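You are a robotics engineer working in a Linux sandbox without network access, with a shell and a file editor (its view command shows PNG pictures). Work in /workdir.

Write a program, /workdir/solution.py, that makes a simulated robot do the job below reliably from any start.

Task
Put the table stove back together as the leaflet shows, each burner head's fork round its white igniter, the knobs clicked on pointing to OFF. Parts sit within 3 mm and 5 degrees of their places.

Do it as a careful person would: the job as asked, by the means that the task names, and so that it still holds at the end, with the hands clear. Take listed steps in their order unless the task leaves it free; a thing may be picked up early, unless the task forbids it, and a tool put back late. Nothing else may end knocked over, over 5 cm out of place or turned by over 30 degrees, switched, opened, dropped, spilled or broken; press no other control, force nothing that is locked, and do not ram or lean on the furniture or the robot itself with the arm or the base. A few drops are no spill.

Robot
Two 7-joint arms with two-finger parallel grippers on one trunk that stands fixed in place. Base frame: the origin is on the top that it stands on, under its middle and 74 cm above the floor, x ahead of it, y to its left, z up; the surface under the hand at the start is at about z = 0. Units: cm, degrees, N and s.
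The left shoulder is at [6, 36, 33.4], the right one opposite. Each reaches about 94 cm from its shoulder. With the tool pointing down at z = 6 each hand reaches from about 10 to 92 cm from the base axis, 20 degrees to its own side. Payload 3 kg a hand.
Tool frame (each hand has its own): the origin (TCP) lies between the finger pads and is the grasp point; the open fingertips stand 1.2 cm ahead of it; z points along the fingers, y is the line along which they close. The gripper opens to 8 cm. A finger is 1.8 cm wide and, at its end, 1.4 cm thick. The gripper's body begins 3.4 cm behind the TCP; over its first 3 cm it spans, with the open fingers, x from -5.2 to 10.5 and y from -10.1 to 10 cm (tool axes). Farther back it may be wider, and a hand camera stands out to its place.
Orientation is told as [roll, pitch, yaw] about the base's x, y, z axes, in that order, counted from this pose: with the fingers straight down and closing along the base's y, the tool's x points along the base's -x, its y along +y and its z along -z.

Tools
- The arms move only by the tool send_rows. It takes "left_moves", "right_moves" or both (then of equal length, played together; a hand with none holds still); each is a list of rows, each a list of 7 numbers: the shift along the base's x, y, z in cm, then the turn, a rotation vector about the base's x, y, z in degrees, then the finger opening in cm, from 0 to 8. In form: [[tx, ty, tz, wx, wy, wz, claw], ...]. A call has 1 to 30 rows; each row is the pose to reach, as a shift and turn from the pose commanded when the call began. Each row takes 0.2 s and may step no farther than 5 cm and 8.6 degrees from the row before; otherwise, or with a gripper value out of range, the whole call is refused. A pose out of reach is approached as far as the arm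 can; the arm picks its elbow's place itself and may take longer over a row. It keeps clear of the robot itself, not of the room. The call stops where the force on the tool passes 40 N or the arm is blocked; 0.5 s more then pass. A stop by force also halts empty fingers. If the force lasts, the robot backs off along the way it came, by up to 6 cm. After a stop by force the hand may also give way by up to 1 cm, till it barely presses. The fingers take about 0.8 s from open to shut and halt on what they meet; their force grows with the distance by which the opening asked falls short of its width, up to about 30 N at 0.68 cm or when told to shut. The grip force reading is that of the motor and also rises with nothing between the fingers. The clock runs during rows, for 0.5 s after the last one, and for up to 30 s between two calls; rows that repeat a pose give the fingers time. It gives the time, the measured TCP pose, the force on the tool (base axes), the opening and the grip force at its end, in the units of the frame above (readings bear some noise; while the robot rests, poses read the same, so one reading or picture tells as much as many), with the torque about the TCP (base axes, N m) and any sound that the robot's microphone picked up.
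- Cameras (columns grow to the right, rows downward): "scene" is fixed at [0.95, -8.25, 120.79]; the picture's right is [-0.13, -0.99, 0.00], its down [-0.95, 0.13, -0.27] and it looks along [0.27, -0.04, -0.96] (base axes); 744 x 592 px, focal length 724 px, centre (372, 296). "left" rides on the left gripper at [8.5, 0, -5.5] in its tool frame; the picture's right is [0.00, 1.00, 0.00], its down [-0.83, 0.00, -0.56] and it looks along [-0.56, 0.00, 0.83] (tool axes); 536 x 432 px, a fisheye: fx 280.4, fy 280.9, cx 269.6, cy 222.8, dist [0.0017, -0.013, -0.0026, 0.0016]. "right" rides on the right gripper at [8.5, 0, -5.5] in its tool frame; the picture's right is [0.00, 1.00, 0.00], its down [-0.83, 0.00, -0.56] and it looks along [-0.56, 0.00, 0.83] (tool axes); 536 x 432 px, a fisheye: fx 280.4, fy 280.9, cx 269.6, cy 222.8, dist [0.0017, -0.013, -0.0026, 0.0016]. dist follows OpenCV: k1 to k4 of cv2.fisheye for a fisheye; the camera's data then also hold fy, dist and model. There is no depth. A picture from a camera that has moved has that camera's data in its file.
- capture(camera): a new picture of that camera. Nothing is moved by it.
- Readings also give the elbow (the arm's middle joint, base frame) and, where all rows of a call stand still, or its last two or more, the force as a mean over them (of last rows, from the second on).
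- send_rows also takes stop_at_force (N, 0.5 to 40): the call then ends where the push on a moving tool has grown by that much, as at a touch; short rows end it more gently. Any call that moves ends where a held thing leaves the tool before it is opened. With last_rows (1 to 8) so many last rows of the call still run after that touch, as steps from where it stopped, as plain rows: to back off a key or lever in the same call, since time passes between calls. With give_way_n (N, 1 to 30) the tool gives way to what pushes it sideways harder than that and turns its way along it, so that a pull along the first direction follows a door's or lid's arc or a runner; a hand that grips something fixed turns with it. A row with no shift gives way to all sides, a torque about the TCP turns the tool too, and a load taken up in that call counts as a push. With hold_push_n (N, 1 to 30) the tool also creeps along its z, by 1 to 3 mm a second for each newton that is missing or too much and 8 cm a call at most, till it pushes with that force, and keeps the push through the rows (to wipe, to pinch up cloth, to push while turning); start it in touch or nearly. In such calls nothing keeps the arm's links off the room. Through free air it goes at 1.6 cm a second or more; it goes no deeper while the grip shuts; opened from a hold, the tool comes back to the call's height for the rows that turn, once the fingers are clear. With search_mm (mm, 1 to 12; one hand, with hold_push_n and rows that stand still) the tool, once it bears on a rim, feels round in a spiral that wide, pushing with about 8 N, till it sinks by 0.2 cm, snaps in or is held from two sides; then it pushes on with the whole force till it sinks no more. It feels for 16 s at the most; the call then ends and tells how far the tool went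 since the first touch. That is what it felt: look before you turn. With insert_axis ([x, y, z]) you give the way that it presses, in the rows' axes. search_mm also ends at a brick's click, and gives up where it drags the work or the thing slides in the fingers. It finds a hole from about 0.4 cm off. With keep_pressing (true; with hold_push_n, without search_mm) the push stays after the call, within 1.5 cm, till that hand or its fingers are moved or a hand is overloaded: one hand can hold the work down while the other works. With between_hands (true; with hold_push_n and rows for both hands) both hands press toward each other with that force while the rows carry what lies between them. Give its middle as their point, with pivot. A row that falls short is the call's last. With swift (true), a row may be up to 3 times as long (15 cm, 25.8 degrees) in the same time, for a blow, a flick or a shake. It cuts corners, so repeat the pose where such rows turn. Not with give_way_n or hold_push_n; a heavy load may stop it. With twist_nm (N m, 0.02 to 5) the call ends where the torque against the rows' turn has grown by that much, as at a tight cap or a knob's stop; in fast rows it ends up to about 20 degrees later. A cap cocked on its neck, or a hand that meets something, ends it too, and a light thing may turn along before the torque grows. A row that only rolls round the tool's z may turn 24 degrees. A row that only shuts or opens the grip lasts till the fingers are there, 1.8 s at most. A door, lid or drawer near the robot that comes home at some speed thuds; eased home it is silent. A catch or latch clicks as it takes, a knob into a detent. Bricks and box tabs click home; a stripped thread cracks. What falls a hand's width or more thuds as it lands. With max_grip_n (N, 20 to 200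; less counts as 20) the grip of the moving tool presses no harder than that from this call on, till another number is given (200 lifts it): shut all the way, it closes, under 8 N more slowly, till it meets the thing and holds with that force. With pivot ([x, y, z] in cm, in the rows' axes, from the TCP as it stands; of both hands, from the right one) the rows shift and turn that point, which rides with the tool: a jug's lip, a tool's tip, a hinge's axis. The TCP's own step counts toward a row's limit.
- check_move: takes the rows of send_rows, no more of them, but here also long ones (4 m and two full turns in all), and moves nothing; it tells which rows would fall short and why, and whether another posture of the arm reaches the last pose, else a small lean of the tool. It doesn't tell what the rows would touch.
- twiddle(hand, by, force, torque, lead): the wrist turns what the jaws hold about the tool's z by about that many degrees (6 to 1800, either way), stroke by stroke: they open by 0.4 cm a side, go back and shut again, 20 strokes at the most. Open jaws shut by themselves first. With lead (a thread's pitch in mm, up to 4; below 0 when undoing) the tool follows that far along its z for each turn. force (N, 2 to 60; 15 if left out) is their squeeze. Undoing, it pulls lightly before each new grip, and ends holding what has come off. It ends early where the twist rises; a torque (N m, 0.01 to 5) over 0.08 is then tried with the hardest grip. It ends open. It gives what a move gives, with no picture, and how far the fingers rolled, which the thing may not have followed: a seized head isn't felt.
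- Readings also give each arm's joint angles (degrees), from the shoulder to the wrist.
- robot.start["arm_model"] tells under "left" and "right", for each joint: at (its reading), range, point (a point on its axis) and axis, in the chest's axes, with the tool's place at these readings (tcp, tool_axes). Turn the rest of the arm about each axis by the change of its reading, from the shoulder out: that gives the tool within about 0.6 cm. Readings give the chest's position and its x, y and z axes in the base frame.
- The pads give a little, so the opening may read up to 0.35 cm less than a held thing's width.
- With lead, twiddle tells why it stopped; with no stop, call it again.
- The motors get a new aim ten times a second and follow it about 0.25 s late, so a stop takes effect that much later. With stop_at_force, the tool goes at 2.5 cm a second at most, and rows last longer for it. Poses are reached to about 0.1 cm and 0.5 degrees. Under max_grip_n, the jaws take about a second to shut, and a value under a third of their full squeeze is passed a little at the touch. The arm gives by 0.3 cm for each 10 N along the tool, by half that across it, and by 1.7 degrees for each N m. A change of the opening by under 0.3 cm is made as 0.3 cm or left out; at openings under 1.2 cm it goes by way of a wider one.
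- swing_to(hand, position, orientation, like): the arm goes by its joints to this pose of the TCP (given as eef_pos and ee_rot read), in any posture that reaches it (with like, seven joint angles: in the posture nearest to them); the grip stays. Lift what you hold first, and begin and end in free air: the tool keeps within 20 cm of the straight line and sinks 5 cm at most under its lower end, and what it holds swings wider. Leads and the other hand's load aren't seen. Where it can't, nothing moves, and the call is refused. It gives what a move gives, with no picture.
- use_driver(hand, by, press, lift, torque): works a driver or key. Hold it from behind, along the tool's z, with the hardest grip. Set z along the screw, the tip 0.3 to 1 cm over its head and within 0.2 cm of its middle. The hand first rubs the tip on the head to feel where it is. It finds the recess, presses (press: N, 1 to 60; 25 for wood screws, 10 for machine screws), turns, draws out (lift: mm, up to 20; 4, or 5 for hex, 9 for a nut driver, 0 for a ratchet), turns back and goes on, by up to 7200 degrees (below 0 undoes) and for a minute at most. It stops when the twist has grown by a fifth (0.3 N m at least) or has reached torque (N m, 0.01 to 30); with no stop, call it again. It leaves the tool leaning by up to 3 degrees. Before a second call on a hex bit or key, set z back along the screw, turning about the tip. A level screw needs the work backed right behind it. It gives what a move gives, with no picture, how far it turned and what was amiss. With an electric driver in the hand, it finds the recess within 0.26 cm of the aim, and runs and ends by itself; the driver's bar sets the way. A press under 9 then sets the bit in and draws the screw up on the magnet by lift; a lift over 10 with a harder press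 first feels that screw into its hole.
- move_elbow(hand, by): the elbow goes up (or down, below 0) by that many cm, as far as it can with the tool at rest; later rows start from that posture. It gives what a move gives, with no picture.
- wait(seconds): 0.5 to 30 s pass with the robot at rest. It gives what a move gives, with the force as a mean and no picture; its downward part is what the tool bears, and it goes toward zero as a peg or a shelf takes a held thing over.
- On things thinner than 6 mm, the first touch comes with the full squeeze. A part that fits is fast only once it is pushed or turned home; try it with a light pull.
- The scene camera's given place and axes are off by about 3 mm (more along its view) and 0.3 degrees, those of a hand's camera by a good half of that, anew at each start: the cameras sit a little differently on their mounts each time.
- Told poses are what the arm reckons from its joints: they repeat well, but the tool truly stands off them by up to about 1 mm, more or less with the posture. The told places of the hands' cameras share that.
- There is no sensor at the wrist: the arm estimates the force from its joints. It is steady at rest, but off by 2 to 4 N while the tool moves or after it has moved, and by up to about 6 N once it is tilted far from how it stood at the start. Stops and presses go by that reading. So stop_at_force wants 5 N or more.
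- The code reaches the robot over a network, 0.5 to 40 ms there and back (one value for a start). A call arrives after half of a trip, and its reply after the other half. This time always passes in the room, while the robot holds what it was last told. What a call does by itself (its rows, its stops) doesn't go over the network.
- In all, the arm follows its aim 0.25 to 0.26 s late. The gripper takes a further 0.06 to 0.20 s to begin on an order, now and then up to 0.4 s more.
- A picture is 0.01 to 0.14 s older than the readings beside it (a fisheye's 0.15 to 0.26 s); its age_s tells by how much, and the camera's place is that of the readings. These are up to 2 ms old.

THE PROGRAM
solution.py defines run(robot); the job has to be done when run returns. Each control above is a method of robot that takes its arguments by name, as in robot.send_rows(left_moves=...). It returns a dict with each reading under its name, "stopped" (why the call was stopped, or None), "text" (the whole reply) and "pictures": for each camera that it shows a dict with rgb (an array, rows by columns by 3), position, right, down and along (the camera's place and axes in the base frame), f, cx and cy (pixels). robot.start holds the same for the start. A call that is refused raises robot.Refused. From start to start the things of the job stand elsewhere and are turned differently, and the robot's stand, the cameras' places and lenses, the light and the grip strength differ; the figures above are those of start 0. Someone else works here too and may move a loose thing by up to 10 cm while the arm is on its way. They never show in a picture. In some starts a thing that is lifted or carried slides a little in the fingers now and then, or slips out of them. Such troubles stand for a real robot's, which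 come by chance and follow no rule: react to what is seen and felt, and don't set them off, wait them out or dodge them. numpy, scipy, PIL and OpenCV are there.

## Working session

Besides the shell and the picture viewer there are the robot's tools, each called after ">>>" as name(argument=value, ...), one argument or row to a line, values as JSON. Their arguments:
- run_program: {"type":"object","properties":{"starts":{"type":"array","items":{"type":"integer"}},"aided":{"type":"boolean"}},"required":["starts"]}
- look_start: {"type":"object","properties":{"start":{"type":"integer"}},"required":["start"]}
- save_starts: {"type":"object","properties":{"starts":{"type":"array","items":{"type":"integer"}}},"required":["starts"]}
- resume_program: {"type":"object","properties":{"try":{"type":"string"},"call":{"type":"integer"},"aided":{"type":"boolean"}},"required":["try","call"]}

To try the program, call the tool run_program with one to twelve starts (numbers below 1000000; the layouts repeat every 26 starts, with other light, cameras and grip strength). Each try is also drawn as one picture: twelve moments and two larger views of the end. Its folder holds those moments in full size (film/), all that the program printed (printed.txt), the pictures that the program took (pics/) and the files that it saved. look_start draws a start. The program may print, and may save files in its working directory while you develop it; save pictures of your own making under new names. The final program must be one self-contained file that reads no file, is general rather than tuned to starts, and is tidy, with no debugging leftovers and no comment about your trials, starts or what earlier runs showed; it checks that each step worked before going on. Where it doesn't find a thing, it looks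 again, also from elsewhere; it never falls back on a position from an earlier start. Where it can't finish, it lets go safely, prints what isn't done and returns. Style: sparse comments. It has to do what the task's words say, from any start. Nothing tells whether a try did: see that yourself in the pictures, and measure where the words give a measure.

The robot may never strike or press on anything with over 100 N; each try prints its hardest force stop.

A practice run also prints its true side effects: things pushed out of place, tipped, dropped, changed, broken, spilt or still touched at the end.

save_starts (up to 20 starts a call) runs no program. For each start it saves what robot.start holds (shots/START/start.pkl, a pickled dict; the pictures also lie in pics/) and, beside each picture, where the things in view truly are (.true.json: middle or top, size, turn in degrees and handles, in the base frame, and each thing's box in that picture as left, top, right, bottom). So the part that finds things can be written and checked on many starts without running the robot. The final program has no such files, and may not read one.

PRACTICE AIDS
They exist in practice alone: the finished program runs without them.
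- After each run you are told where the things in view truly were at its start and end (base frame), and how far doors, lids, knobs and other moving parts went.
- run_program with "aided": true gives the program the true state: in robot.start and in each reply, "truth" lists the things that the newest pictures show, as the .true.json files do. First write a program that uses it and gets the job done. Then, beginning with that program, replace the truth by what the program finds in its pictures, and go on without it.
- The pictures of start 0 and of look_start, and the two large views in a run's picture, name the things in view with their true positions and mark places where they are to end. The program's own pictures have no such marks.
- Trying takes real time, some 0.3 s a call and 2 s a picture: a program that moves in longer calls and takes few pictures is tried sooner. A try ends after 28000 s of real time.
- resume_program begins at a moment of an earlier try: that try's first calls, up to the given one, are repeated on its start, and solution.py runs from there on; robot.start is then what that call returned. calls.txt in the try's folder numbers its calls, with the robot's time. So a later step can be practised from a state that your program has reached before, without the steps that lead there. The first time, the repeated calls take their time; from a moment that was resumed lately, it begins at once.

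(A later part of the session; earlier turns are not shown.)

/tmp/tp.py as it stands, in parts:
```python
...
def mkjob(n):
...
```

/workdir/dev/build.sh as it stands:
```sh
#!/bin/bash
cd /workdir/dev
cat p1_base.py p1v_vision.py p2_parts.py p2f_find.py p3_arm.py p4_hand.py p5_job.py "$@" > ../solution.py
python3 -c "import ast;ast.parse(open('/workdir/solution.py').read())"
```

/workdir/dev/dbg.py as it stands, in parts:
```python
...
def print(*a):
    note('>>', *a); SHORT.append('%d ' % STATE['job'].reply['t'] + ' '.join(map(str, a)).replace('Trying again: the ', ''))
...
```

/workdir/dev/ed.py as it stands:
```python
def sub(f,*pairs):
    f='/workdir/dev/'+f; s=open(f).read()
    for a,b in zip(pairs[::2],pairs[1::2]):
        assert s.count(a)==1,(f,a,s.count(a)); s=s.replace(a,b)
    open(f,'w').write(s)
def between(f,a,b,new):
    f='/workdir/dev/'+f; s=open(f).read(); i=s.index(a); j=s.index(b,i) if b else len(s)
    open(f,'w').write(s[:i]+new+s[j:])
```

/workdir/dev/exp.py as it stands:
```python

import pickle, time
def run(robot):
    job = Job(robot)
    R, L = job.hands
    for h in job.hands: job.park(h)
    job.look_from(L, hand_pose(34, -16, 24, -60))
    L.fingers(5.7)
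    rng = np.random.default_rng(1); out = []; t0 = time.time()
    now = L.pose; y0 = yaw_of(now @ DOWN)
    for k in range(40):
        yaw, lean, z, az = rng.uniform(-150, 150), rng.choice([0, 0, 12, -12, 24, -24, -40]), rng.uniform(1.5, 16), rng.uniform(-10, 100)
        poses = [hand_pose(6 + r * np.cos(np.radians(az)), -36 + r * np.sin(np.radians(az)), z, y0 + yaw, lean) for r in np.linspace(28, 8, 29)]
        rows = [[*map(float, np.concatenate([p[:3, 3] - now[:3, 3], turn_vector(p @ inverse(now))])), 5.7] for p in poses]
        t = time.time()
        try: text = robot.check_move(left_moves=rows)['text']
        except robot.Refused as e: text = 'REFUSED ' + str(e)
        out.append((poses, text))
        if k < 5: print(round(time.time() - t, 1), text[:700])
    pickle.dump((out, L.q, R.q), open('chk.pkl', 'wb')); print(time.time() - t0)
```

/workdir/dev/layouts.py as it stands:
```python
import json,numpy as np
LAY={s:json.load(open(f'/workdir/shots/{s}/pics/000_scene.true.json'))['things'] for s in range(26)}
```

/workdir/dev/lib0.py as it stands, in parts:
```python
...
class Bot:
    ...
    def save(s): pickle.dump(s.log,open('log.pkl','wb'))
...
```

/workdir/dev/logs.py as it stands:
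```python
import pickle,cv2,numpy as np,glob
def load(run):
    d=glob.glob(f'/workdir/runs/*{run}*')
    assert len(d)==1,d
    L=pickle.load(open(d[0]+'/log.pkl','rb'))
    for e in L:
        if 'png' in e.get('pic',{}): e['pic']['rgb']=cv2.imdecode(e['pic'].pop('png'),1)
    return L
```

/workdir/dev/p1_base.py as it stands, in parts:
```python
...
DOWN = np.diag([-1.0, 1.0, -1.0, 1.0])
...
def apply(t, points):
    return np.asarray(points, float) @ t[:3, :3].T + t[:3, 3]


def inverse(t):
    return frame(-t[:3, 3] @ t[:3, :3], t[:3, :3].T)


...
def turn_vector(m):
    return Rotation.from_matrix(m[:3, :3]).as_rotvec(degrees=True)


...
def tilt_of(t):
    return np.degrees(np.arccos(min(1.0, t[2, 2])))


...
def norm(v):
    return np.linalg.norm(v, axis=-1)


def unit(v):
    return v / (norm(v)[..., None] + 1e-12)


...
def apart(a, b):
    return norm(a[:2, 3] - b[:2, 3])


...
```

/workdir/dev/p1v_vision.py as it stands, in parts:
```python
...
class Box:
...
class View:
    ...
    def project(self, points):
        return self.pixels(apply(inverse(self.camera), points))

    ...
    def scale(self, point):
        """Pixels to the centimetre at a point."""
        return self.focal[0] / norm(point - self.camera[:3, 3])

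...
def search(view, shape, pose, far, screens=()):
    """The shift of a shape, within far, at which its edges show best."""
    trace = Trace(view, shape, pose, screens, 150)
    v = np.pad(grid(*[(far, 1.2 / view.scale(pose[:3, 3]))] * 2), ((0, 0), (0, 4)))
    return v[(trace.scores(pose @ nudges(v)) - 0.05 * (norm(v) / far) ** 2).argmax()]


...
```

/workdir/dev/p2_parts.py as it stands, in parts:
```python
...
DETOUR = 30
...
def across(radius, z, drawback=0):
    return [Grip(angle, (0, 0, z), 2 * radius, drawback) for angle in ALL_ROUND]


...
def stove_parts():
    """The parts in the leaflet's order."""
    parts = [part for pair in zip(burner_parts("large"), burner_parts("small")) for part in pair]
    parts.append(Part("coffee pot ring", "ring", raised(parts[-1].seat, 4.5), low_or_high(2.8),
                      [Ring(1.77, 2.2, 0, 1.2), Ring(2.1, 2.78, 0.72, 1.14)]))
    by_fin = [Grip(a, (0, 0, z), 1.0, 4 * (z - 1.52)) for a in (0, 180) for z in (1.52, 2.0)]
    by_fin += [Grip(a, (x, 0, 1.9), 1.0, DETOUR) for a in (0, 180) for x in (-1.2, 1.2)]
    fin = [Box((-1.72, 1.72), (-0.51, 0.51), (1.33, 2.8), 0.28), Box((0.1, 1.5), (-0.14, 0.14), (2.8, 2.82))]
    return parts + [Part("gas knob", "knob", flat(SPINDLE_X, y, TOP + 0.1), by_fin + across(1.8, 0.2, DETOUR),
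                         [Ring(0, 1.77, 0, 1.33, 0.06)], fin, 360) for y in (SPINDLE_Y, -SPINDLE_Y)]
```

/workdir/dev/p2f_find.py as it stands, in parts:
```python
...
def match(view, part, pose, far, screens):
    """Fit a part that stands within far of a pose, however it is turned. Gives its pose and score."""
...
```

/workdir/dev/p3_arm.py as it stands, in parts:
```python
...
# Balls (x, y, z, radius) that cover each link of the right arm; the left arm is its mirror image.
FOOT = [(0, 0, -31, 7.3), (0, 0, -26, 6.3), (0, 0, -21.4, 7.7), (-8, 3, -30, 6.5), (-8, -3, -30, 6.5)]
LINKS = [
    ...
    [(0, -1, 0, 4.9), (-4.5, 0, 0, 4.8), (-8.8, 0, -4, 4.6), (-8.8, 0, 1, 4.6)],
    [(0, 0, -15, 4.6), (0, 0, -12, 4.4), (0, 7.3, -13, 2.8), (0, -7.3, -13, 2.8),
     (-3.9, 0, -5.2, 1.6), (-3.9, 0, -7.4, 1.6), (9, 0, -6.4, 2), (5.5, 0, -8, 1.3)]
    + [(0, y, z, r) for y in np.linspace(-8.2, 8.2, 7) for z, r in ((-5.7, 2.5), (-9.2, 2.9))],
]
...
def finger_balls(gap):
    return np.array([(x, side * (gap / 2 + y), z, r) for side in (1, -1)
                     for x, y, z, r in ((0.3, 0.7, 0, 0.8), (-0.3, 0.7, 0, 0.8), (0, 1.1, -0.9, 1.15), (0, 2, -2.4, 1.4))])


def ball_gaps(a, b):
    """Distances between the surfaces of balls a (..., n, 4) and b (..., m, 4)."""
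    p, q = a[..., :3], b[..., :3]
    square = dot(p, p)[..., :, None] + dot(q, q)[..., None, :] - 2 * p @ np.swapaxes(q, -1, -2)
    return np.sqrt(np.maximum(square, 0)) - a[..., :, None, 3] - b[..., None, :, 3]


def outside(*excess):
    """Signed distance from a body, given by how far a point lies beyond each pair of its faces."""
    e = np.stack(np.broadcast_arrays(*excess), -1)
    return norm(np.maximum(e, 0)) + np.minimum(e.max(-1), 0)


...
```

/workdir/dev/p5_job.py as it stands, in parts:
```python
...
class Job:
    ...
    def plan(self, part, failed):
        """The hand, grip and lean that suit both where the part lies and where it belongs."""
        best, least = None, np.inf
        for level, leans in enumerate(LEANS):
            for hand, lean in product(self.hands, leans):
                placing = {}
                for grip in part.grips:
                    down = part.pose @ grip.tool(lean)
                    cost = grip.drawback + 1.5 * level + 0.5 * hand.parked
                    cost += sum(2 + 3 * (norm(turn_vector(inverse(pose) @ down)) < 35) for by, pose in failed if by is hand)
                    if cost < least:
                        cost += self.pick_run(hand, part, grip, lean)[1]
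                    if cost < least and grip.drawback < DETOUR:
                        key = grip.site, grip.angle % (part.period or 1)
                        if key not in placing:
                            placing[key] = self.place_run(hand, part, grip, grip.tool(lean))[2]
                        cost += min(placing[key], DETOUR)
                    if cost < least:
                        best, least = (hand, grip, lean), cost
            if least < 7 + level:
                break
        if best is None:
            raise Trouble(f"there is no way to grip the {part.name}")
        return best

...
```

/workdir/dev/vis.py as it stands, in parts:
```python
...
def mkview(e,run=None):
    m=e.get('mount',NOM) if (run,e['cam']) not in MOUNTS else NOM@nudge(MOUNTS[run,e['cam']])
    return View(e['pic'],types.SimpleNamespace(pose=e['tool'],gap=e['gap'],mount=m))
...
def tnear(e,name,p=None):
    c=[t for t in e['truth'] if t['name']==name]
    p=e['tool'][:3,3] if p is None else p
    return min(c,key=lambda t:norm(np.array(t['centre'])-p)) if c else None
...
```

>>> run_program(
  starts=[0],
  aided=true,
)

```text
start 0: the program ran to its end; ended at 11 s after 47 calls; force stops 0; side effects: none; picture: runs/017_start0/film.png
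truly, at the start (base frame, cm): table stove middle [42.4, -6.1, 4.0], turned -92.0 degrees; large drip pan middle [12.2, 17.1, 0.7], turned -132.0 degrees; large burner head middle [38.6, 41.6, 0.9], turned -65.0 degrees; large flame crown middle [45.0, -39.8, 0.6], turned -4.0 degrees; large burner cap middle [52.0, 36.7, 0.7], turned 11.0 degrees; large pan support middle [52.7, 23.4, 2.6], turned -174.0 degrees; small drip pan middle [28.1, -51.1, 0.7], turned 109.0 degrees; small burner head middle [57.1, -61.2, 0.9], turned 167.0 degrees; small flame crown middle [22.6, -20.2, 0.6], turned 88.0 degrees; small burner cap middle [49.0, -29.8, 0.7], turned 84.0 degrees; small pan support middle [63.3, -38.6, 2.6], turned -4.0 degrees; coffee pot ring middle [23.0, -29.6, 0.6], turned -96.0 degrees; gas knob middle [12.2, -12.2, 1.4], turned 127.0 degrees; gas knob middle [37.0, -36.2, 1.4], turned 57.0 degrees; leaflet middle [67.2, -7.9, 13.3], turned -91.0 degrees
truly, at the end (base frame, cm): table stove middle [42.4, -6.1, 4.0], turned -92.0 degrees; large drip pan middle [12.2, 17.1, 0.7], turned -132.0 degrees; large flame crown middle [45.0, -39.8, 0.6], turned -4.0 degrees; large burner cap middle [52.0, 36.7, 0.7], turned 11.0 degrees; large pan support middle [52.7, 23.4, 2.6], turned -174.0 degrees; small drip pan middle [28.1, -51.1, 0.7], turned 109.0 degrees; small burner head middle [57.1, -61.2, 0.9], turned 167.0 degrees; small flame crown middle [22.6, -20.2, 0.6], turned 88.0 degrees; small burner cap middle [49.0, -29.8, 0.7], turned 84.0 degrees; small pan support middle [63.3, -38.6, 2.6], turned -4.0 degrees; coffee pot ring middle [23.0, -29.6, 0.6], turned -96.0 degrees; gas knob middle [12.2, -12.2, 1.4], turned 127.0 degrees; gas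 knob middle [37.0, -36.2, 1.4], turned 57.0 degrees; leaflet middle [67.2, -7.9, 13.3], turned -91.0 degrees
1.0 left hand would fall short: row 9, 10, 11, 12, 13, 14, 15, 16, 17, 18, 19, 20, 21, 22, 23, 24, 25, 26, 27, 28, 29 (row 9: the arm would meet the other arm; short by 0.4 cm and 0.0 degrees; no clear posture reaches the last pose from here)
1.5 left hand would fall short: row 1, 2, 3, 4, 5, 6, 7, 8, 9, 10, 11, 12, 13, 14, 15, 16, 17, 18, 19, 20, 21, 22, 23, 24, 25, 26, 27, 28, 29 (row 1: the arm would meet the other arm; short by 9.8 cm and 22.0 degrees; no clear posture reaches the last pose from here)
1.1 left hand would fall short: row 22, 23, 24, 25, 26, 27, 28, 29 (row 22: the arm would meet the robot's body; short by 0.7 cm and 0.0 degrees; no clear posture reaches the last pose from here)
1.2 left hand would fall short: row 14, 15, 16, 17, 18, 19, 20, 21, 22, 23, 24, 25, 26, 27, 28, 29 (row 14: the arm would meet the robot's body; short by 0.9 cm and 0.0 degrees; no clear posture reaches the last pose from here)
1.1 left hand would fall short: row 19, 20, 21, 22, 23, 24, 25, 26, 27, 28, 29 (row 19: the arm would meet the robot's body; short by 0.7 cm and 0.0 degrees; no clear posture reaches the last pose from here)
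38.752110719680786
```

```bash
cd /workdir/dev && python3 - <<'E'
from ed import *
sub('exp.py','range(40)','range(900)','if k < 5: print(round(time.time() - t, 1), text[:700])','','rng.uniform(-150, 150)','rng.uniform(-175, 175)','rng.uniform(1.5, 16), rng.uniform(-10, 100)','1.3 + 15 * rng.random() ** 2, rng.uniform(-30, 100)','np.linspace(28, 8, 29)','np.linspace(27, 9, 19)')
E
./build.sh exp.py
```

```text
(no output)
```

>>> run_program(
  starts=[0],
  aided=true,
)

```text
start 0: the program ran to its end; ended at 21 s after 907 calls; force stops 0; side effects: none; picture: runs/018_start0/film.png
truly, at the start (base frame, cm): table stove middle [42.4, -6.1, 4.0], turned -92.0 degrees; large drip pan middle [12.2, 17.1, 0.7], turned -132.0 degrees; large burner head middle [38.6, 41.6, 0.9], turned -65.0 degrees; large flame crown middle [45.0, -39.8, 0.6], turned -4.0 degrees; large burner cap middle [52.0, 36.7, 0.7], turned 11.0 degrees; large pan support middle [52.7, 23.4, 2.6], turned -174.0 degrees; small drip pan middle [28.1, -51.1, 0.7], turned 109.0 degrees; small burner head middle [57.1, -61.2, 0.9], turned 167.0 degrees; small flame crown middle [22.6, -20.2, 0.6], turned 88.0 degrees; small burner cap middle [49.0, -29.8, 0.7], turned 84.0 degrees; small pan support middle [63.3, -38.6, 2.6], turned -4.0 degrees; coffee pot ring middle [23.0, -29.6, 0.6], turned -96.0 degrees; gas knob middle [12.2, -12.2, 1.4], turned 127.0 degrees; gas knob middle [37.0, -36.2, 1.4], turned 57.0 degrees; leaflet middle [67.2, -7.9, 13.3], turned -91.0 degrees
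truly, at the end (base frame, cm): table stove middle [42.4, -6.1, 4.0], turned -92.0 degrees; large drip pan middle [12.2, 17.1, 0.7], turned -132.0 degrees; large flame crown middle [45.0, -39.8, 0.6], turned -4.0 degrees; large burner cap middle [52.0, 36.7, 0.7], turned 11.0 degrees; large pan support middle [52.7, 23.4, 2.6], turned -174.0 degrees; small drip pan middle [28.1, -51.1, 0.7], turned 109.0 degrees; small burner head middle [57.1, -61.2, 0.9], turned 167.0 degrees; small flame crown middle [22.6, -20.2, 0.6], turned 88.0 degrees; small burner cap middle [49.0, -29.8, 0.7], turned 84.0 degrees; small pan support middle [63.3, -38.6, 2.6], turned -4.0 degrees; coffee pot ring middle [23.0, -29.6, 0.6], turned -96.0 degrees; gas knob middle [12.2, -12.2, 1.4], turned 127.0 degrees; gas knob middle [37.0, -36.2, 1.4], turned 57.0 degrees; leaflet middle [67.2, -7.9, 13.3], turned -91.0 degrees
782.9919996261597
```

```bash
cd /workdir/dev && cat > /tmp/k1.py <<'E'
exec(open('/tmp/tp.py').read().split("if __name__")[0])
import re,collections
out,ql,qr=pickle.load(open('/workdir/runs/018_start0/chk.pkl','rb'))
C=collections.Counter(); D=[]
for poses,text in out:
    m=re.search(r'\(row (\d+): (.*?); short by ([\d.]+) cm and ([\d.]+) deg',text)
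    if not m: C[text[:60]]+=1; continue
    k=int(m[1]); C[m[2][:40],k==1]+=1
    if k>1 and 'meet' in m[2] and float(m[4])<1 and float(m[3])<2.05:
        d=unit((poses[0]-poses[1])[:3,3]); p=poses[k-1].copy(); p[:3,3]+=d*float(m[3])
        D.append(('body' in m[2],p,float(m[3]),d))
if __name__=='__main__':
  for k,v in C.most_common(): print(v,k)
  print(len(D),sum(d[0] for d in D), np.histogram([d[2] for d in D],np.arange(0,2.2,.2))[0])
  j=mkjob(0); arm=j.hands[1].arm; hb=np.vstack([arm.links[6],finger_balls(5.7)])
  rows=[]
  for body,p,s,d in D:
    b=apply(p,hb[:,:3]); r=np.hypot(b[:,0]-6,b[:,1]+36)-hb[:,3]; i=r.argmin()
    rows.append((body,r[i],b[i,2],np.degrees(np.arctan2(b[i,1]+36,b[i,0]-6)),i,p[2,3]))
  rows=np.array(rows)
  from PIL import Image,ImageDraw
  im=Image.new('RGB',(1000,600),'white'); dr=ImageDraw.Draw(im)
  for b,r,z,az,i,tz in rows:
    col=['red','green','blue','orange'][0 if i in (6,7) else 1 if i in (4,5) else 2 if i in (2,3) or i>=8 else 3]
    for x0,u,v in ((0,r*25,580-z*18),(500,r*25,500-az*4)):
        dr.ellipse((x0+u-2,v-2,x0+u+2,v+2),fill=col if b else None,outline=col)
  for k in range(0,20,2): dr.text((k*25,585),str(k),fill='black'); dr.text((500+k*25,585),str(k),fill='black')
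  for k in range(0,32,4): dr.text((2,580-k*18),str(k),fill='black')
  for k in range(-20,130,20): dr.text((502,500-k*4),str(k),fill='black')
  im.save('/tmp/k.png')
E
python3 /tmp/k1.py
```

```text
383 ("the arm would meet the robot's body", False)
200 ('the arm would meet the other arm', False)
133 ('the arm is stretched', True)
123 ("the arm would meet the robot's body", True)
48 ('the arm would meet the other arm', True)
13 ('joint 7 at its end (1 is at the shoulder', True)
581 382 [  0   1 185  34 134 204  23   0   0   0]
```

View /tmp/k.png

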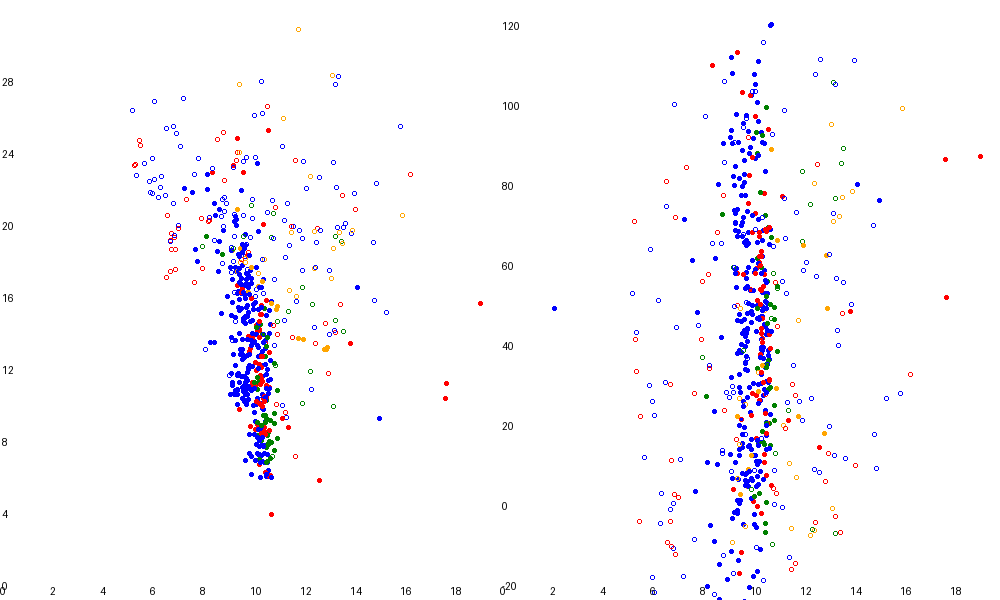

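```bash
cd /workdir/dev && cat > /tmp/k2.py <<'E'
exec(open('/tmp/k1.py').read().split("if __name__=='__main__'")[0])
from scipy.optimize import least_squares
np.set_printoptions(precision=2)
P=np.array([d[1] for d in D if d[0]])
j=mkjob(0); arm=j.hands[1].arm; hb0=np.vstack([arm.links[6],finger_balls(5.7)])
def dist(hb,R,H,rr,cx=6,cy=-36):
    b=np.einsum('nij,kj->nki',P[:,:3,:3],hb[:,:3])+P[:,None,:3,3]
    d=outside(np.hypot(b[...,0]-cx,b[...,1]-cy)-(R-rr),b[...,2]-H)-rr-hb[:,3]
    return d.min(1),d.argmin(1)
def rep(name,r,i):
    ok=abs(r)<2.5
    print(name,'n',ok.sum(),'pct',np.percentile(r[ok],[1,5,25,50,75,95,99]))
    for k in np.unique(i): 
        s=(i==k)&ok
        if s.sum()>3: print('   ball',k,s.sum(),np.percentile(r[s],[5,50,95]))
f=least_squares(lambda v:dist(hb0,*v)[0],[10,12,7,6,-36],loss='cauchy',f_scale=.3); print(f.x); rep('cur',*dist(hb0,*f.x))
def model(v):
    y1,z1,r1,y2,z2,r2,cx,cz,cr,bx,bz,br,r7,x1,x2=v
    return np.array([(0,0,-15,r7),(0,0,-12,r7),(cx,0,cz,cr),(bx,0,bz,br)]+[(sx*x,y,z,r) for sx in (1,-1) for x,yy,z,r in ((x1,y1,z1,r1),(x2,y2,z2,r2)) for y in np.linspace(-yy,yy,7)])
v0=np.array([8.2,-5.7,2.5,8.2,-9.2,2.9,9,-6.4,2,-3.9,-6.2,1.6,4.5,.01,.01,10,12,7])
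def res(v): return np.r_[dist(model(v[:15]),*v[15:])[0],(v-v0)*.1]
f=least_squares(res,v0,loss='cauchy',f_scale=.2); print(f.x); rep('fit',*dist(model(f.x[:15]),*f.x[15:]))
E
python3 /tmp/k2.py
```

```text
[  9.67  14.36   1.55   6.54 -35.42]
cur n 372 pct [-1.06 -0.83 -0.36 -0.01  0.25  0.63  1.12]
   ball 0 10 [-0.13  0.58  1.65]
   ball 2 6 [-1.77 -1.37 -0.78]
   ball 3 18 [-0.57 -0.12  0.46]
   ball 4 42 [-0.13  0.27  0.61]
   ball 6 64 [-0.32  0.02  0.61]
   ball 8 48 [-0.25  0.14  0.34]
   ball 9 33 [-0.99 -0.35  0.31]
   ball 20 65 [-0.33 -0.03  0.3 ]
   ball 21 70 [-0.87 -0.58  0.4 ]
   ball 26 7 [0.59 0.77 0.81]
[  9.02  -4.69   0.99   6.93 -11.4    3.06   9.32  -6.93   1.68  -1.73  -5.28   3.64   4.87   0.88   0.    10.62  13.58   6.73]
fit n 374 pct [-1.24 -0.69 -0.15  0.    0.1   0.5   2.1 ]
   ball 0 12 [-0.71  0.3   2.18]
   ball 2 65 [-0.36  0.03  0.6 ]
   ball 3 51 [-0.37  0.    0.19]
   ball 4 58 [-0.46  0.04  1.48]
   ball 10 35 [-0.27 -0.05  0.25]
   ball 11 13 [-1.61 -0.82  0.14]
   ball 17 4 [-0.5   0.02  0.06]
   ball 18 55 [-0.32  0.    0.4 ]
   ball 24 28 [-0.25 -0.02  0.2 ]
   ball 25 20 [-1.14 -0.44  0.33]
   ball 31 30 [-0.37  0.09  0.33]
```

```bash
cd /workdir/dev && python3 - <<'E'
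from ed import *
sub('p3_arm.py','FOOT = [(0, 0, -31, 7.3), (0, 0, -26, 6.3), (0, 0, -21.4, 7.7), (-8, 3, -30, 6.5), (-8, -3, -30, 6.5)]',
'FOOT = [(0, 0, -28.5, 8.7), (0, 0, -24.8, 8.7), (0, 0, -21.1, 8.7), (-8, 3, -30, 6.5), (-8, -3, -30, 6.5)]',
'''    [(0, 0, -15, 4.6), (0, 0, -12, 4.4), (0, 7.3, -13, 2.8), (0, -7.3, -13, 2.8),
     (-3.9, 0, -5.2, 1.6), (-3.9, 0, -7.4, 1.6), (9, 0, -6.4, 2), (5.5, 0, -8, 1.3)]
    + [(0, y, z, r) for y in np.linspace(-8.2, 8.2, 7) for z, r in ((-5.7, 2.5), (-9.2, 2.9))],''',
'''    [(0, 0, -15, 4.7), (0, 0, -12, 4.6), (0, 7, -12, 3), (0, -7, -12, 3),
     (-3.9, 0, -5.2, 1.6), (-3.9, 0, -7.4, 1.6), (9.1, 0, -6.6, 1.9), (5.5, 0, -8, 1.3)]
    + [(x, y, -4.7, 1.1) for x in (0.9, -0.9) for y in (9, -9)]
    + [(0, y * far, z, r) for y in np.linspace(-1, 1, 7) for far, z, r in ((7.7, -5.8, 2.45), (7.3, -9, 2.8))],''')
E
cat > /tmp/k3.py <<'E'
exec(open('/tmp/k1.py').read().split("if __name__=='__main__'")[0])
np.set_printoptions(precision=2)
P=np.array([d[1] for d in D if d[0]])
j=mkjob(0); arm=j.hands[1].arm; hb=np.vstack([arm.links[6],finger_balls(5.7)])
b=np.einsum('nij,kj->nki',P[:,:3,:3],hb[:,:3])+P[:,None,:3,3]; b=np.concatenate([b,np.broadcast_to(hb[:,3:],b.shape[:2]+(1,))],-1)
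g=ball_gaps(b,j.hands[0].arm.foot).min(-1)-2; r,i=g.min(1),g.argmin(1)
ok=abs(r)<2.5; print(ok.sum(),np.percentile(r[ok],[1,5,25,50,75,90,95,99]))
for k in np.unique(i): 
    s=(i==k)&ok
    if s.sum()>3: print('   ball',hb[k],s.sum(),np.percentile(r[s],[5,50,90,95]))
for n in np.flatnonzero(r>.5): print('%.1f'%r[n],hb[i[n]],P[n,:3,3],'lean %.0f'%tilt_of(P[n]@DOWN))
E
python3 /tmp/k3.py;  grep -h -A1 REFUSED /workdir/runs/016_start{65,70}/trace.txt | cut -c1-230
```

```text
375 [-1.41 -0.65 -0.29 -0.14  0.02  0.2   0.39  1.52]
   ball [  0.   -0.  -15.    4.7] 12 [-0.45  0.51  2.22  2.25]
   ball [  0.  -7. -12.   3.] 27 [-1.72 -0.58 -0.02  0.09]
   ball [  0.   7. -12.   3.] 27 [-0.6  -0.19  0.19  0.26]
   ball [-3.9 -0.  -5.2  1.6] 37 [-0.41 -0.03  0.27  0.35]
   ball [-3.9 -0.  -7.4  1.6] 9 [-0.44 -0.07  0.12  0.13]
   ball [ 9.1 -0.  -6.6  1.9] 64 [-0.55 -0.16  0.13  0.39]
   ball [ 0.9 -9.  -4.7  1.1] 49 [-0.6  -0.13  0.02  0.05]
   ball [ 0.9  9.  -4.7  1.1] 31 [-0.41 -0.15  0.08  0.1 ]
   ball [-0.9 -9.  -4.7  1.1] 46 [-0.43 -0.15  0.06  0.13]
   ball [-0.9  9.  -4.7  1.1] 22 [-0.37 -0.13 -0.02  0.03]
   ball [ 0.    7.7  -5.8   2.45] 12 [-0.58 -0.21  0.11  0.16]
   ball [ 0.   7.3 -9.   2.8] 8 [-0.47 -0.25  0.18  0.23]
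   ball [ 0.   -7.7  -5.8   2.45] 14 [-0.47 -0.17  0.08  0.12]
   ball [ 0.  -7.3 -9.   2.8] 7 [-0.86 -0.05  0.16  0.22]
   ball [ 0.3  -3.55  0.    0.8 ] 7 [0.29 0.54 0.67 0.67]
2.2 [  0.   -0.  -15.    4.7] [ 21.83 -14.25   1.3 ] lean 40
5.9 [ 0.9  9.  -4.7  1.1] [  2.12 -11.3    1.96] lean 12
0.7 [ 0.3  -3.55  0.    0.8 ] [  7.63 -21.59  14.26] lean 40
0.5 [ 0.3  -3.55  0.    0.8 ] [ 16.23 -25.86   9.07] lean 40
2.3 [  0.   -0.  -15.    4.7] [ 21.69 -14.03   1.4 ] lean 40
7.2 [ 9.1 -0.  -6.6  1.9] [ 17.32 -13.26   2.79] lean 12
4.3 [ 0.9  9.  -4.7  1.1] [ 19.61 -18.84   4.59] lean 40
0.8 [-0.9 -9.  -4.7  1.1] [  3.03 -16.63   6.29] lean 0
8.2 [ 0.9  9.  -4.7  1.1] [  1.52 -10.39   7.23] lean 12
1.2 [  0.   -0.  -15.    4.7] [ 26.95 -22.17   1.95] lean 40
0.5 [ 0.3  -3.55  0.    0.8 ] [ 15.84 -26.04   7.36] lean 40
0.6 [ 0.3  -3.55  0.    0.8 ] [  5.92 -21.6   15.02] lean 24
0.7 [ 0.3  -3.55  0.    0.8 ] [  7.02 -21.34  15.  ] lean 40
2.0 [ 9.1 -0.  -6.6  1.9] [ 27.72 -24.67   3.33] lean 24
0.9 [ 9.1 -0.  -6.6  1.9] [ 21.26 -22.76   2.05] lean 0
2.2 [  0.   -0.  -15.    4.7] [ 29.54 -24.05   1.3 ] lean 40
0.6 [ 9.1 -0.  -6.6  1.9] [ 15.32 -14.97   4.57] lean 12
11.7 [-0.9 -9.  -4.7  1.1] [ 7.8  -9.06  9.48] lean 12
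4.7 [ 0.9 -9.  -4.7  1.1] [ 13.89 -11.33   7.87] lean 24
0.5 [  0.   -0.  -15.    4.7] [ 12.09 -12.17   3.71] lean 40
3.3 [ 9.1 -0.  -6.6  1.9] [ 18.82 -15.48   6.72] lean 0
1.3 [  0.   -0.  -15.    4.7] [ 21.49 -15.75   1.88] lean 40
 231.0    REFUSED swing_to the right arm refused a move: it found no way there; nothing moved [ -20.   11.  -24.  155. -157.  -27.    5.] [  13.    3.    4.  147.   -2.   30. -147.]
 231.0    REFUSED swing_to the right arm refused a move: it found no way there; nothing moved [ -20.   11.  -24.  155. -157.  -27.    5.] [ -4.   7. -10. 151. -79.   2. -71.]
 240.4   #33 inspect small burner head 0.67 err [-0.02 -0.09 -0.02] yaw -0.0 tilt 0.5/1 true [45.9, -16.7, 13.7] gap 3.81
--
 486.2    REFUSED swing_to the left arm refused a move: it found no way there; nothing moved [ 25.  11.  23. 156. 158. -27.  -6.] [-37.   1.   2. 152.   2.  15.  -5.]
 486.2    REFUSED swing_to the left arm refused a move: it found no way there; nothing moved [ 25.  11.  23. 156. 158. -27.  -6.] [ -6.   6.  13. 154.  80.  -6.  -5.]
 490.2    REFUSED swing_to the left arm refused a move: it found no way there; nothing moved [  0.   6.   7. 154.  81.  -5.  -6.] [-37.   1.   2. 152.   2.  15.  -5.]
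 494.4   #67 inspect large burner cap 0.83 err [0.02 0.06 0.04] yaw 0.0 tilt 0.3/0 true [44.7, 9.3, 15.3] gap 5.67
```

```bash
cd /workdir/dev && python3 - <<'E'
from ed import *
sub('p5_job.py','''                    cost += sum(2 + 3 * (norm(turn_vector(inverse(pose) @ down)) < 35) for by, pose in failed if by is hand)
''','''                    tried = [pose for by, pose in failed if by is hand and apart(pose, down) < 5]
                    cost += len(tried) + 5 ** sum(norm(turn_vector(inverse(pose) @ down)) < 25 for pose in tried) - 1
''')
E
(python3 /tmp/tp.py 20 3 15 11 7 > /tmp/a.txt &  python3 /tmp/tp.py 21 24 17 5 13 19 18 > /tmp/b.txt; wait); cat /tmp/a.txt /tmp/b.txt
```

```text
20 89s lpan[22. 41.] r l-12 d0 4/1; lhead[30. 58.] l l0 d0 7/0; shead[ 25. -40.] l l-12 d0 5/1; lcrown[14. -7.] l l-12 d0 3/1; scrown[17. 24.] r l0 d8 12/1; cring[17.  3.] r l0 d0 7/0; gknob[ 6. 11.] r l-36 d0 3/2
3 50s shead[ 17. -44.] r l22 d2 25/2; lcrown[ 17. -26.] l l22 d0 6/0; scap[ 38. -58.] r l0 d0 7/0; gknob[ 25. -26.] l l0 d2 9/0
15 53s shead[ 21. -51.] r l12 d30 14/0; scrown[ 8. 21.] r l22 d0 4/0; lcap[34. 54.] l l0 d0 7/0; scap[ 46. -41.] r l-12 d0 2/0
11 49s lhead[13. 19.] r l12 d0 2/0; shead[ 30. -46.] r l-12 d0 7/0; gknob[12.  0.] r l-46 d0 6/2
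7 39s span[ 20. -31.] l l0 d0 6/0; lhead[43. 51.] l l-12 d0 2/0; shead[ 31. -46.] r l-12 d0 8/0; cring[10.  1.] r l-46 d0 3/0
21 48s span[ 38. -51.] r l0 d0 6/1; shead[ 46. -69.] r l12 d2 3/1; gknob[ 33. -40.] r l22 d2 7/2; gknob[ 18. -41.] l l-46 d30 10/inf
24 50s span[ 33. -50.] r l0 d0 7/1; lcrown[ 21. -63.] r l0 d0 7/0; scap[ 36. -63.] r l-12 d0 2/0; gknob[ 23. -36.] l l-3 d30 11/1
17 47s span[ 18. -27.] l l12 d0 3/0; lhead[25. 48.] l l22 d0 6/0; cring[12.  7.] r l0 d0 6/0; gknob[12. 16.] r l-12 d0 2/0; gknob[12. -4.] r l-24 d2 7/1
5 57s lpan[21. 34.] r l12 d0 4/0; lhead[17. 50.] l l-36 d0 6/2; shead[ 22. -48.] r l-46 d30 10/2; lcap[36. 46.] l l12 d0 5/0; scap[ 47. -50.] r l12 d0 6/0
13 34s lhead[27. 41.] r l12 d0 3/0; shead[ 20. -46.] r l12 d0 11/0; gknob[15.  1.] l l-12 d0 6/1
19 35s lhead[25. 38.] r l12 d0 3/0; shead[ 13. -49.] r l-46 d0 7/4; lcap[44. 42.] l l-12 d0 2/0; scap[ 39. -49.] r l0 d0 7/0; cring[  8. -16.] l l-12 d0 5/0
18 70s lhead[43. 49.] l l-12 d0 3/0; shead[ 41. -50.] r l0 d30 8/1; lcrown[ 13. -19.] l l12 d0 2/0; lcap[19. 47.] l l12 d0 9/0; gknob[9. 1.] l l-46 d30 3/inf
```

```bash
cd /workdir/dev && python3 - <<'E'
from ed import *
sub('p2_parts.py','by_fin + across(1.8, 0.2, DETOUR),','by_fin + by_skirt,','''    fin = [Box(''','''    by_skirt = across(1.8, 0.2, DETOUR) + across(1.8, 0.75, DETOUR + 2)
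    fin = [Box(''')
E
cat > /tmp/sl.py <<'E'
import glob,re,pickle,sys
for d in sorted(sum([glob.glob(f'/workdir/runs/{p}*') for p in sys.argv[1:]],[])):
    try: T=open(d+'/trace.txt').read().split('\n')
    except: continue
    L=None
    for i,l in enumerate(T):
        m=re.match(r'\s*([\d.]+) >> Trying again: the (.*) slipped out',l)
        if m:
            L=L or pickle.load(open(d+'/log.pkl','rb')); t=float(m[1])
            s=[(x['centre'],x['tilt']) for e in L if t<e['t']<t+25 for x in e['truth'] if x['name']==m[2]]
            s=list({str(x):x for x in s}.values())
            w=re.search(r'(\w+) (?:left|right) (\[.*?\])',T[i-1])
            pl=[x for x in T[:i] if 'PLAN' in x][-1]; 
            print(d[-11:],m[2],w and w.groups(),'dt %.0f'%(t-float(pl.split()[0])),s[:3])
E
python3 /tmp/sl.py 011 012 013 014 016; grep -h "left the tool" /workdir/runs/016*/calls.txt /workdir/runs/016*/trace.txt | head -3
```

```text
013_start30 large drip pan ('send_rows', '[26.41 29.04  3.98]') dt 42 [([21.1, 32.8, 0.7], 0)]
013_start32 small pan support ('send_rows', '[ 57.8  -31.02   7.53]') dt 19 [([60.7, -28.8, 2.6], 0)]
013_start36 small pan support ('send_rows', '[ 42.85 -52.76   7.67]') dt 18 [([45.3, -49.6, 2.6], 0)]
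013_start38 small burner head ('swing_to', '[ 39.37 -40.9   14.86]') dt 25 [([36.8, -41.1, 0.9], 0)]
013_start40 small burner cap ('swing_to', '[ 32.1  -51.37  12.51]') dt 22 [([36.4, -56.9, 0.7], 0)]
014_start33 gas knob ('send_rows', '[18.8 21.   5.6]') dt 17 [([19.0, 20.8, 1.4], 0), ([35.3, 7.0, 7.5], 0)]
014_start37 large burner head ('swing_to', '[29.03 17.26 14.52]') dt 24 [([24.2, 18.8, 0.9], 0)]
014_start41 large burner cap ('swing_to', '[50.07 18.97 15.44]') dt 34 [([50.3, 19.2, 7.1], 13)]
014_start43 small pan support ('send_rows', '[ 44.54 -30.41   7.2 ]') dt 14 [([44.9, -33.9, 2.6], 0)]
014_start43 coffee pot ring ('swing_to', '[12.61  7.62 13.  ]') dt 22 [([15.4, 5.1, 0.6], 0)]
014_start45 large drip pan ('swing_to', '[34.7  29.97 11.52]') dt 35 [([31.8, 25.2, 0.7], 0)]
014_start46 large burner head ('swing_to', '[30.91 58.29 10.9 ]') dt 20 [([30.7, 57.9, 0.9], 0)]
014_start46 large burner head ('swing_to', '[46.53 56.12 14.26]') dt 44 [([47.0, 56.1, 0.9], 0)]
014_start50 large burner head ('swing_to', '[51.06 26.62 13.56]') dt 17 [([50.3, 26.4, 0.9], 0)]
016_start59 large pan support ('send_rows', '[49.56 29.32  7.62]') dt 15 [([47.2, 31.8, 2.6], 0)]
016_start71 small drip pan ('swing_to', '[ 37.52 -32.48  14.83]') dt 33 [([35.2, -37.2, 0.7], 0)]
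 491.2      send_rows right [49.56 29.32  7.62] F [-0.3, -0.5, -0.8] gap 0.0 | the held thing left the tool; the commanded pose is now the measured o | []
 145.3      swing_to left [ 37.52 -32.48  14.83] F [2.1, -0.5, 1.6] gap 0.0 | the held thing left the tool; the commanded pose is now the measured o | ['heard: thud']
```

```bash
cd /workdir/dev && cat mont.py && cat > /tmp/w1.py <<'E'
exec(open('/workdir/dev/vis.py').read())
L=load('016_start67'); ims=[]
def crop(v,c,r,size=330):
    p=v.project(np.array([c]))[0]; k=size/(2*r*v.scale(np.array(c)))
    M=np.array([[-k,0,size/2+k*p[0]],[0,-k,size/2+k*p[1]]])
    return (cv2.warpAffine(v.image,M,(size,size),flags=cv2.INTER_CUBIC).clip(0,1)**.6*255).astype(np.uint8)
for name in ('large flame crown','small flame crown','small burner cap','coffee pot ring'):
    E=[e for e in L if e['part']==name]
    for e in (E[0],E[1],E[2]):
        t=tnear(e,name); ims.append(crop(mkview(e),t['centre'],3.6))
cv2.imwrite('/tmp/m.png',np.vstack([np.hstack([ims[3*k+i] for k in range(4)]) for i in range(3)])[...,::-1])
E
python3 /tmp/w1.py
```

```text
import sys,pickle,cv2,numpy as np
def mont(ims,cols,out,scale=1,labels=None):
    ims=[cv2.resize(i,None,fx=scale,fy=scale,interpolation=cv2.INTER_CUBIC) if scale!=1 else i.copy() for i in ims]
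    h=max(i.shape[0] for i in ims); w=max(i.shape[1] for i in ims)
    rows=(len(ims)+cols-1)//cols
    W=np.zeros((h*rows,w*cols,3),np.uint8)
    for k,i in enumerate(ims):
        if i.ndim==2: i=np.dstack([i]*3)
        i=np.ascontiguousarray(i)
        if labels: cv2.putText(i,str(labels[k]),(3,12),0,0.42,(0,255,0),1,cv2.LINE_AA)
        W[k//cols*h:k//cols*h+i.shape[0],k%cols*w:k%cols*w+i.shape[1]]=i
    cv2.imwrite(out,W[...,::-1])
```

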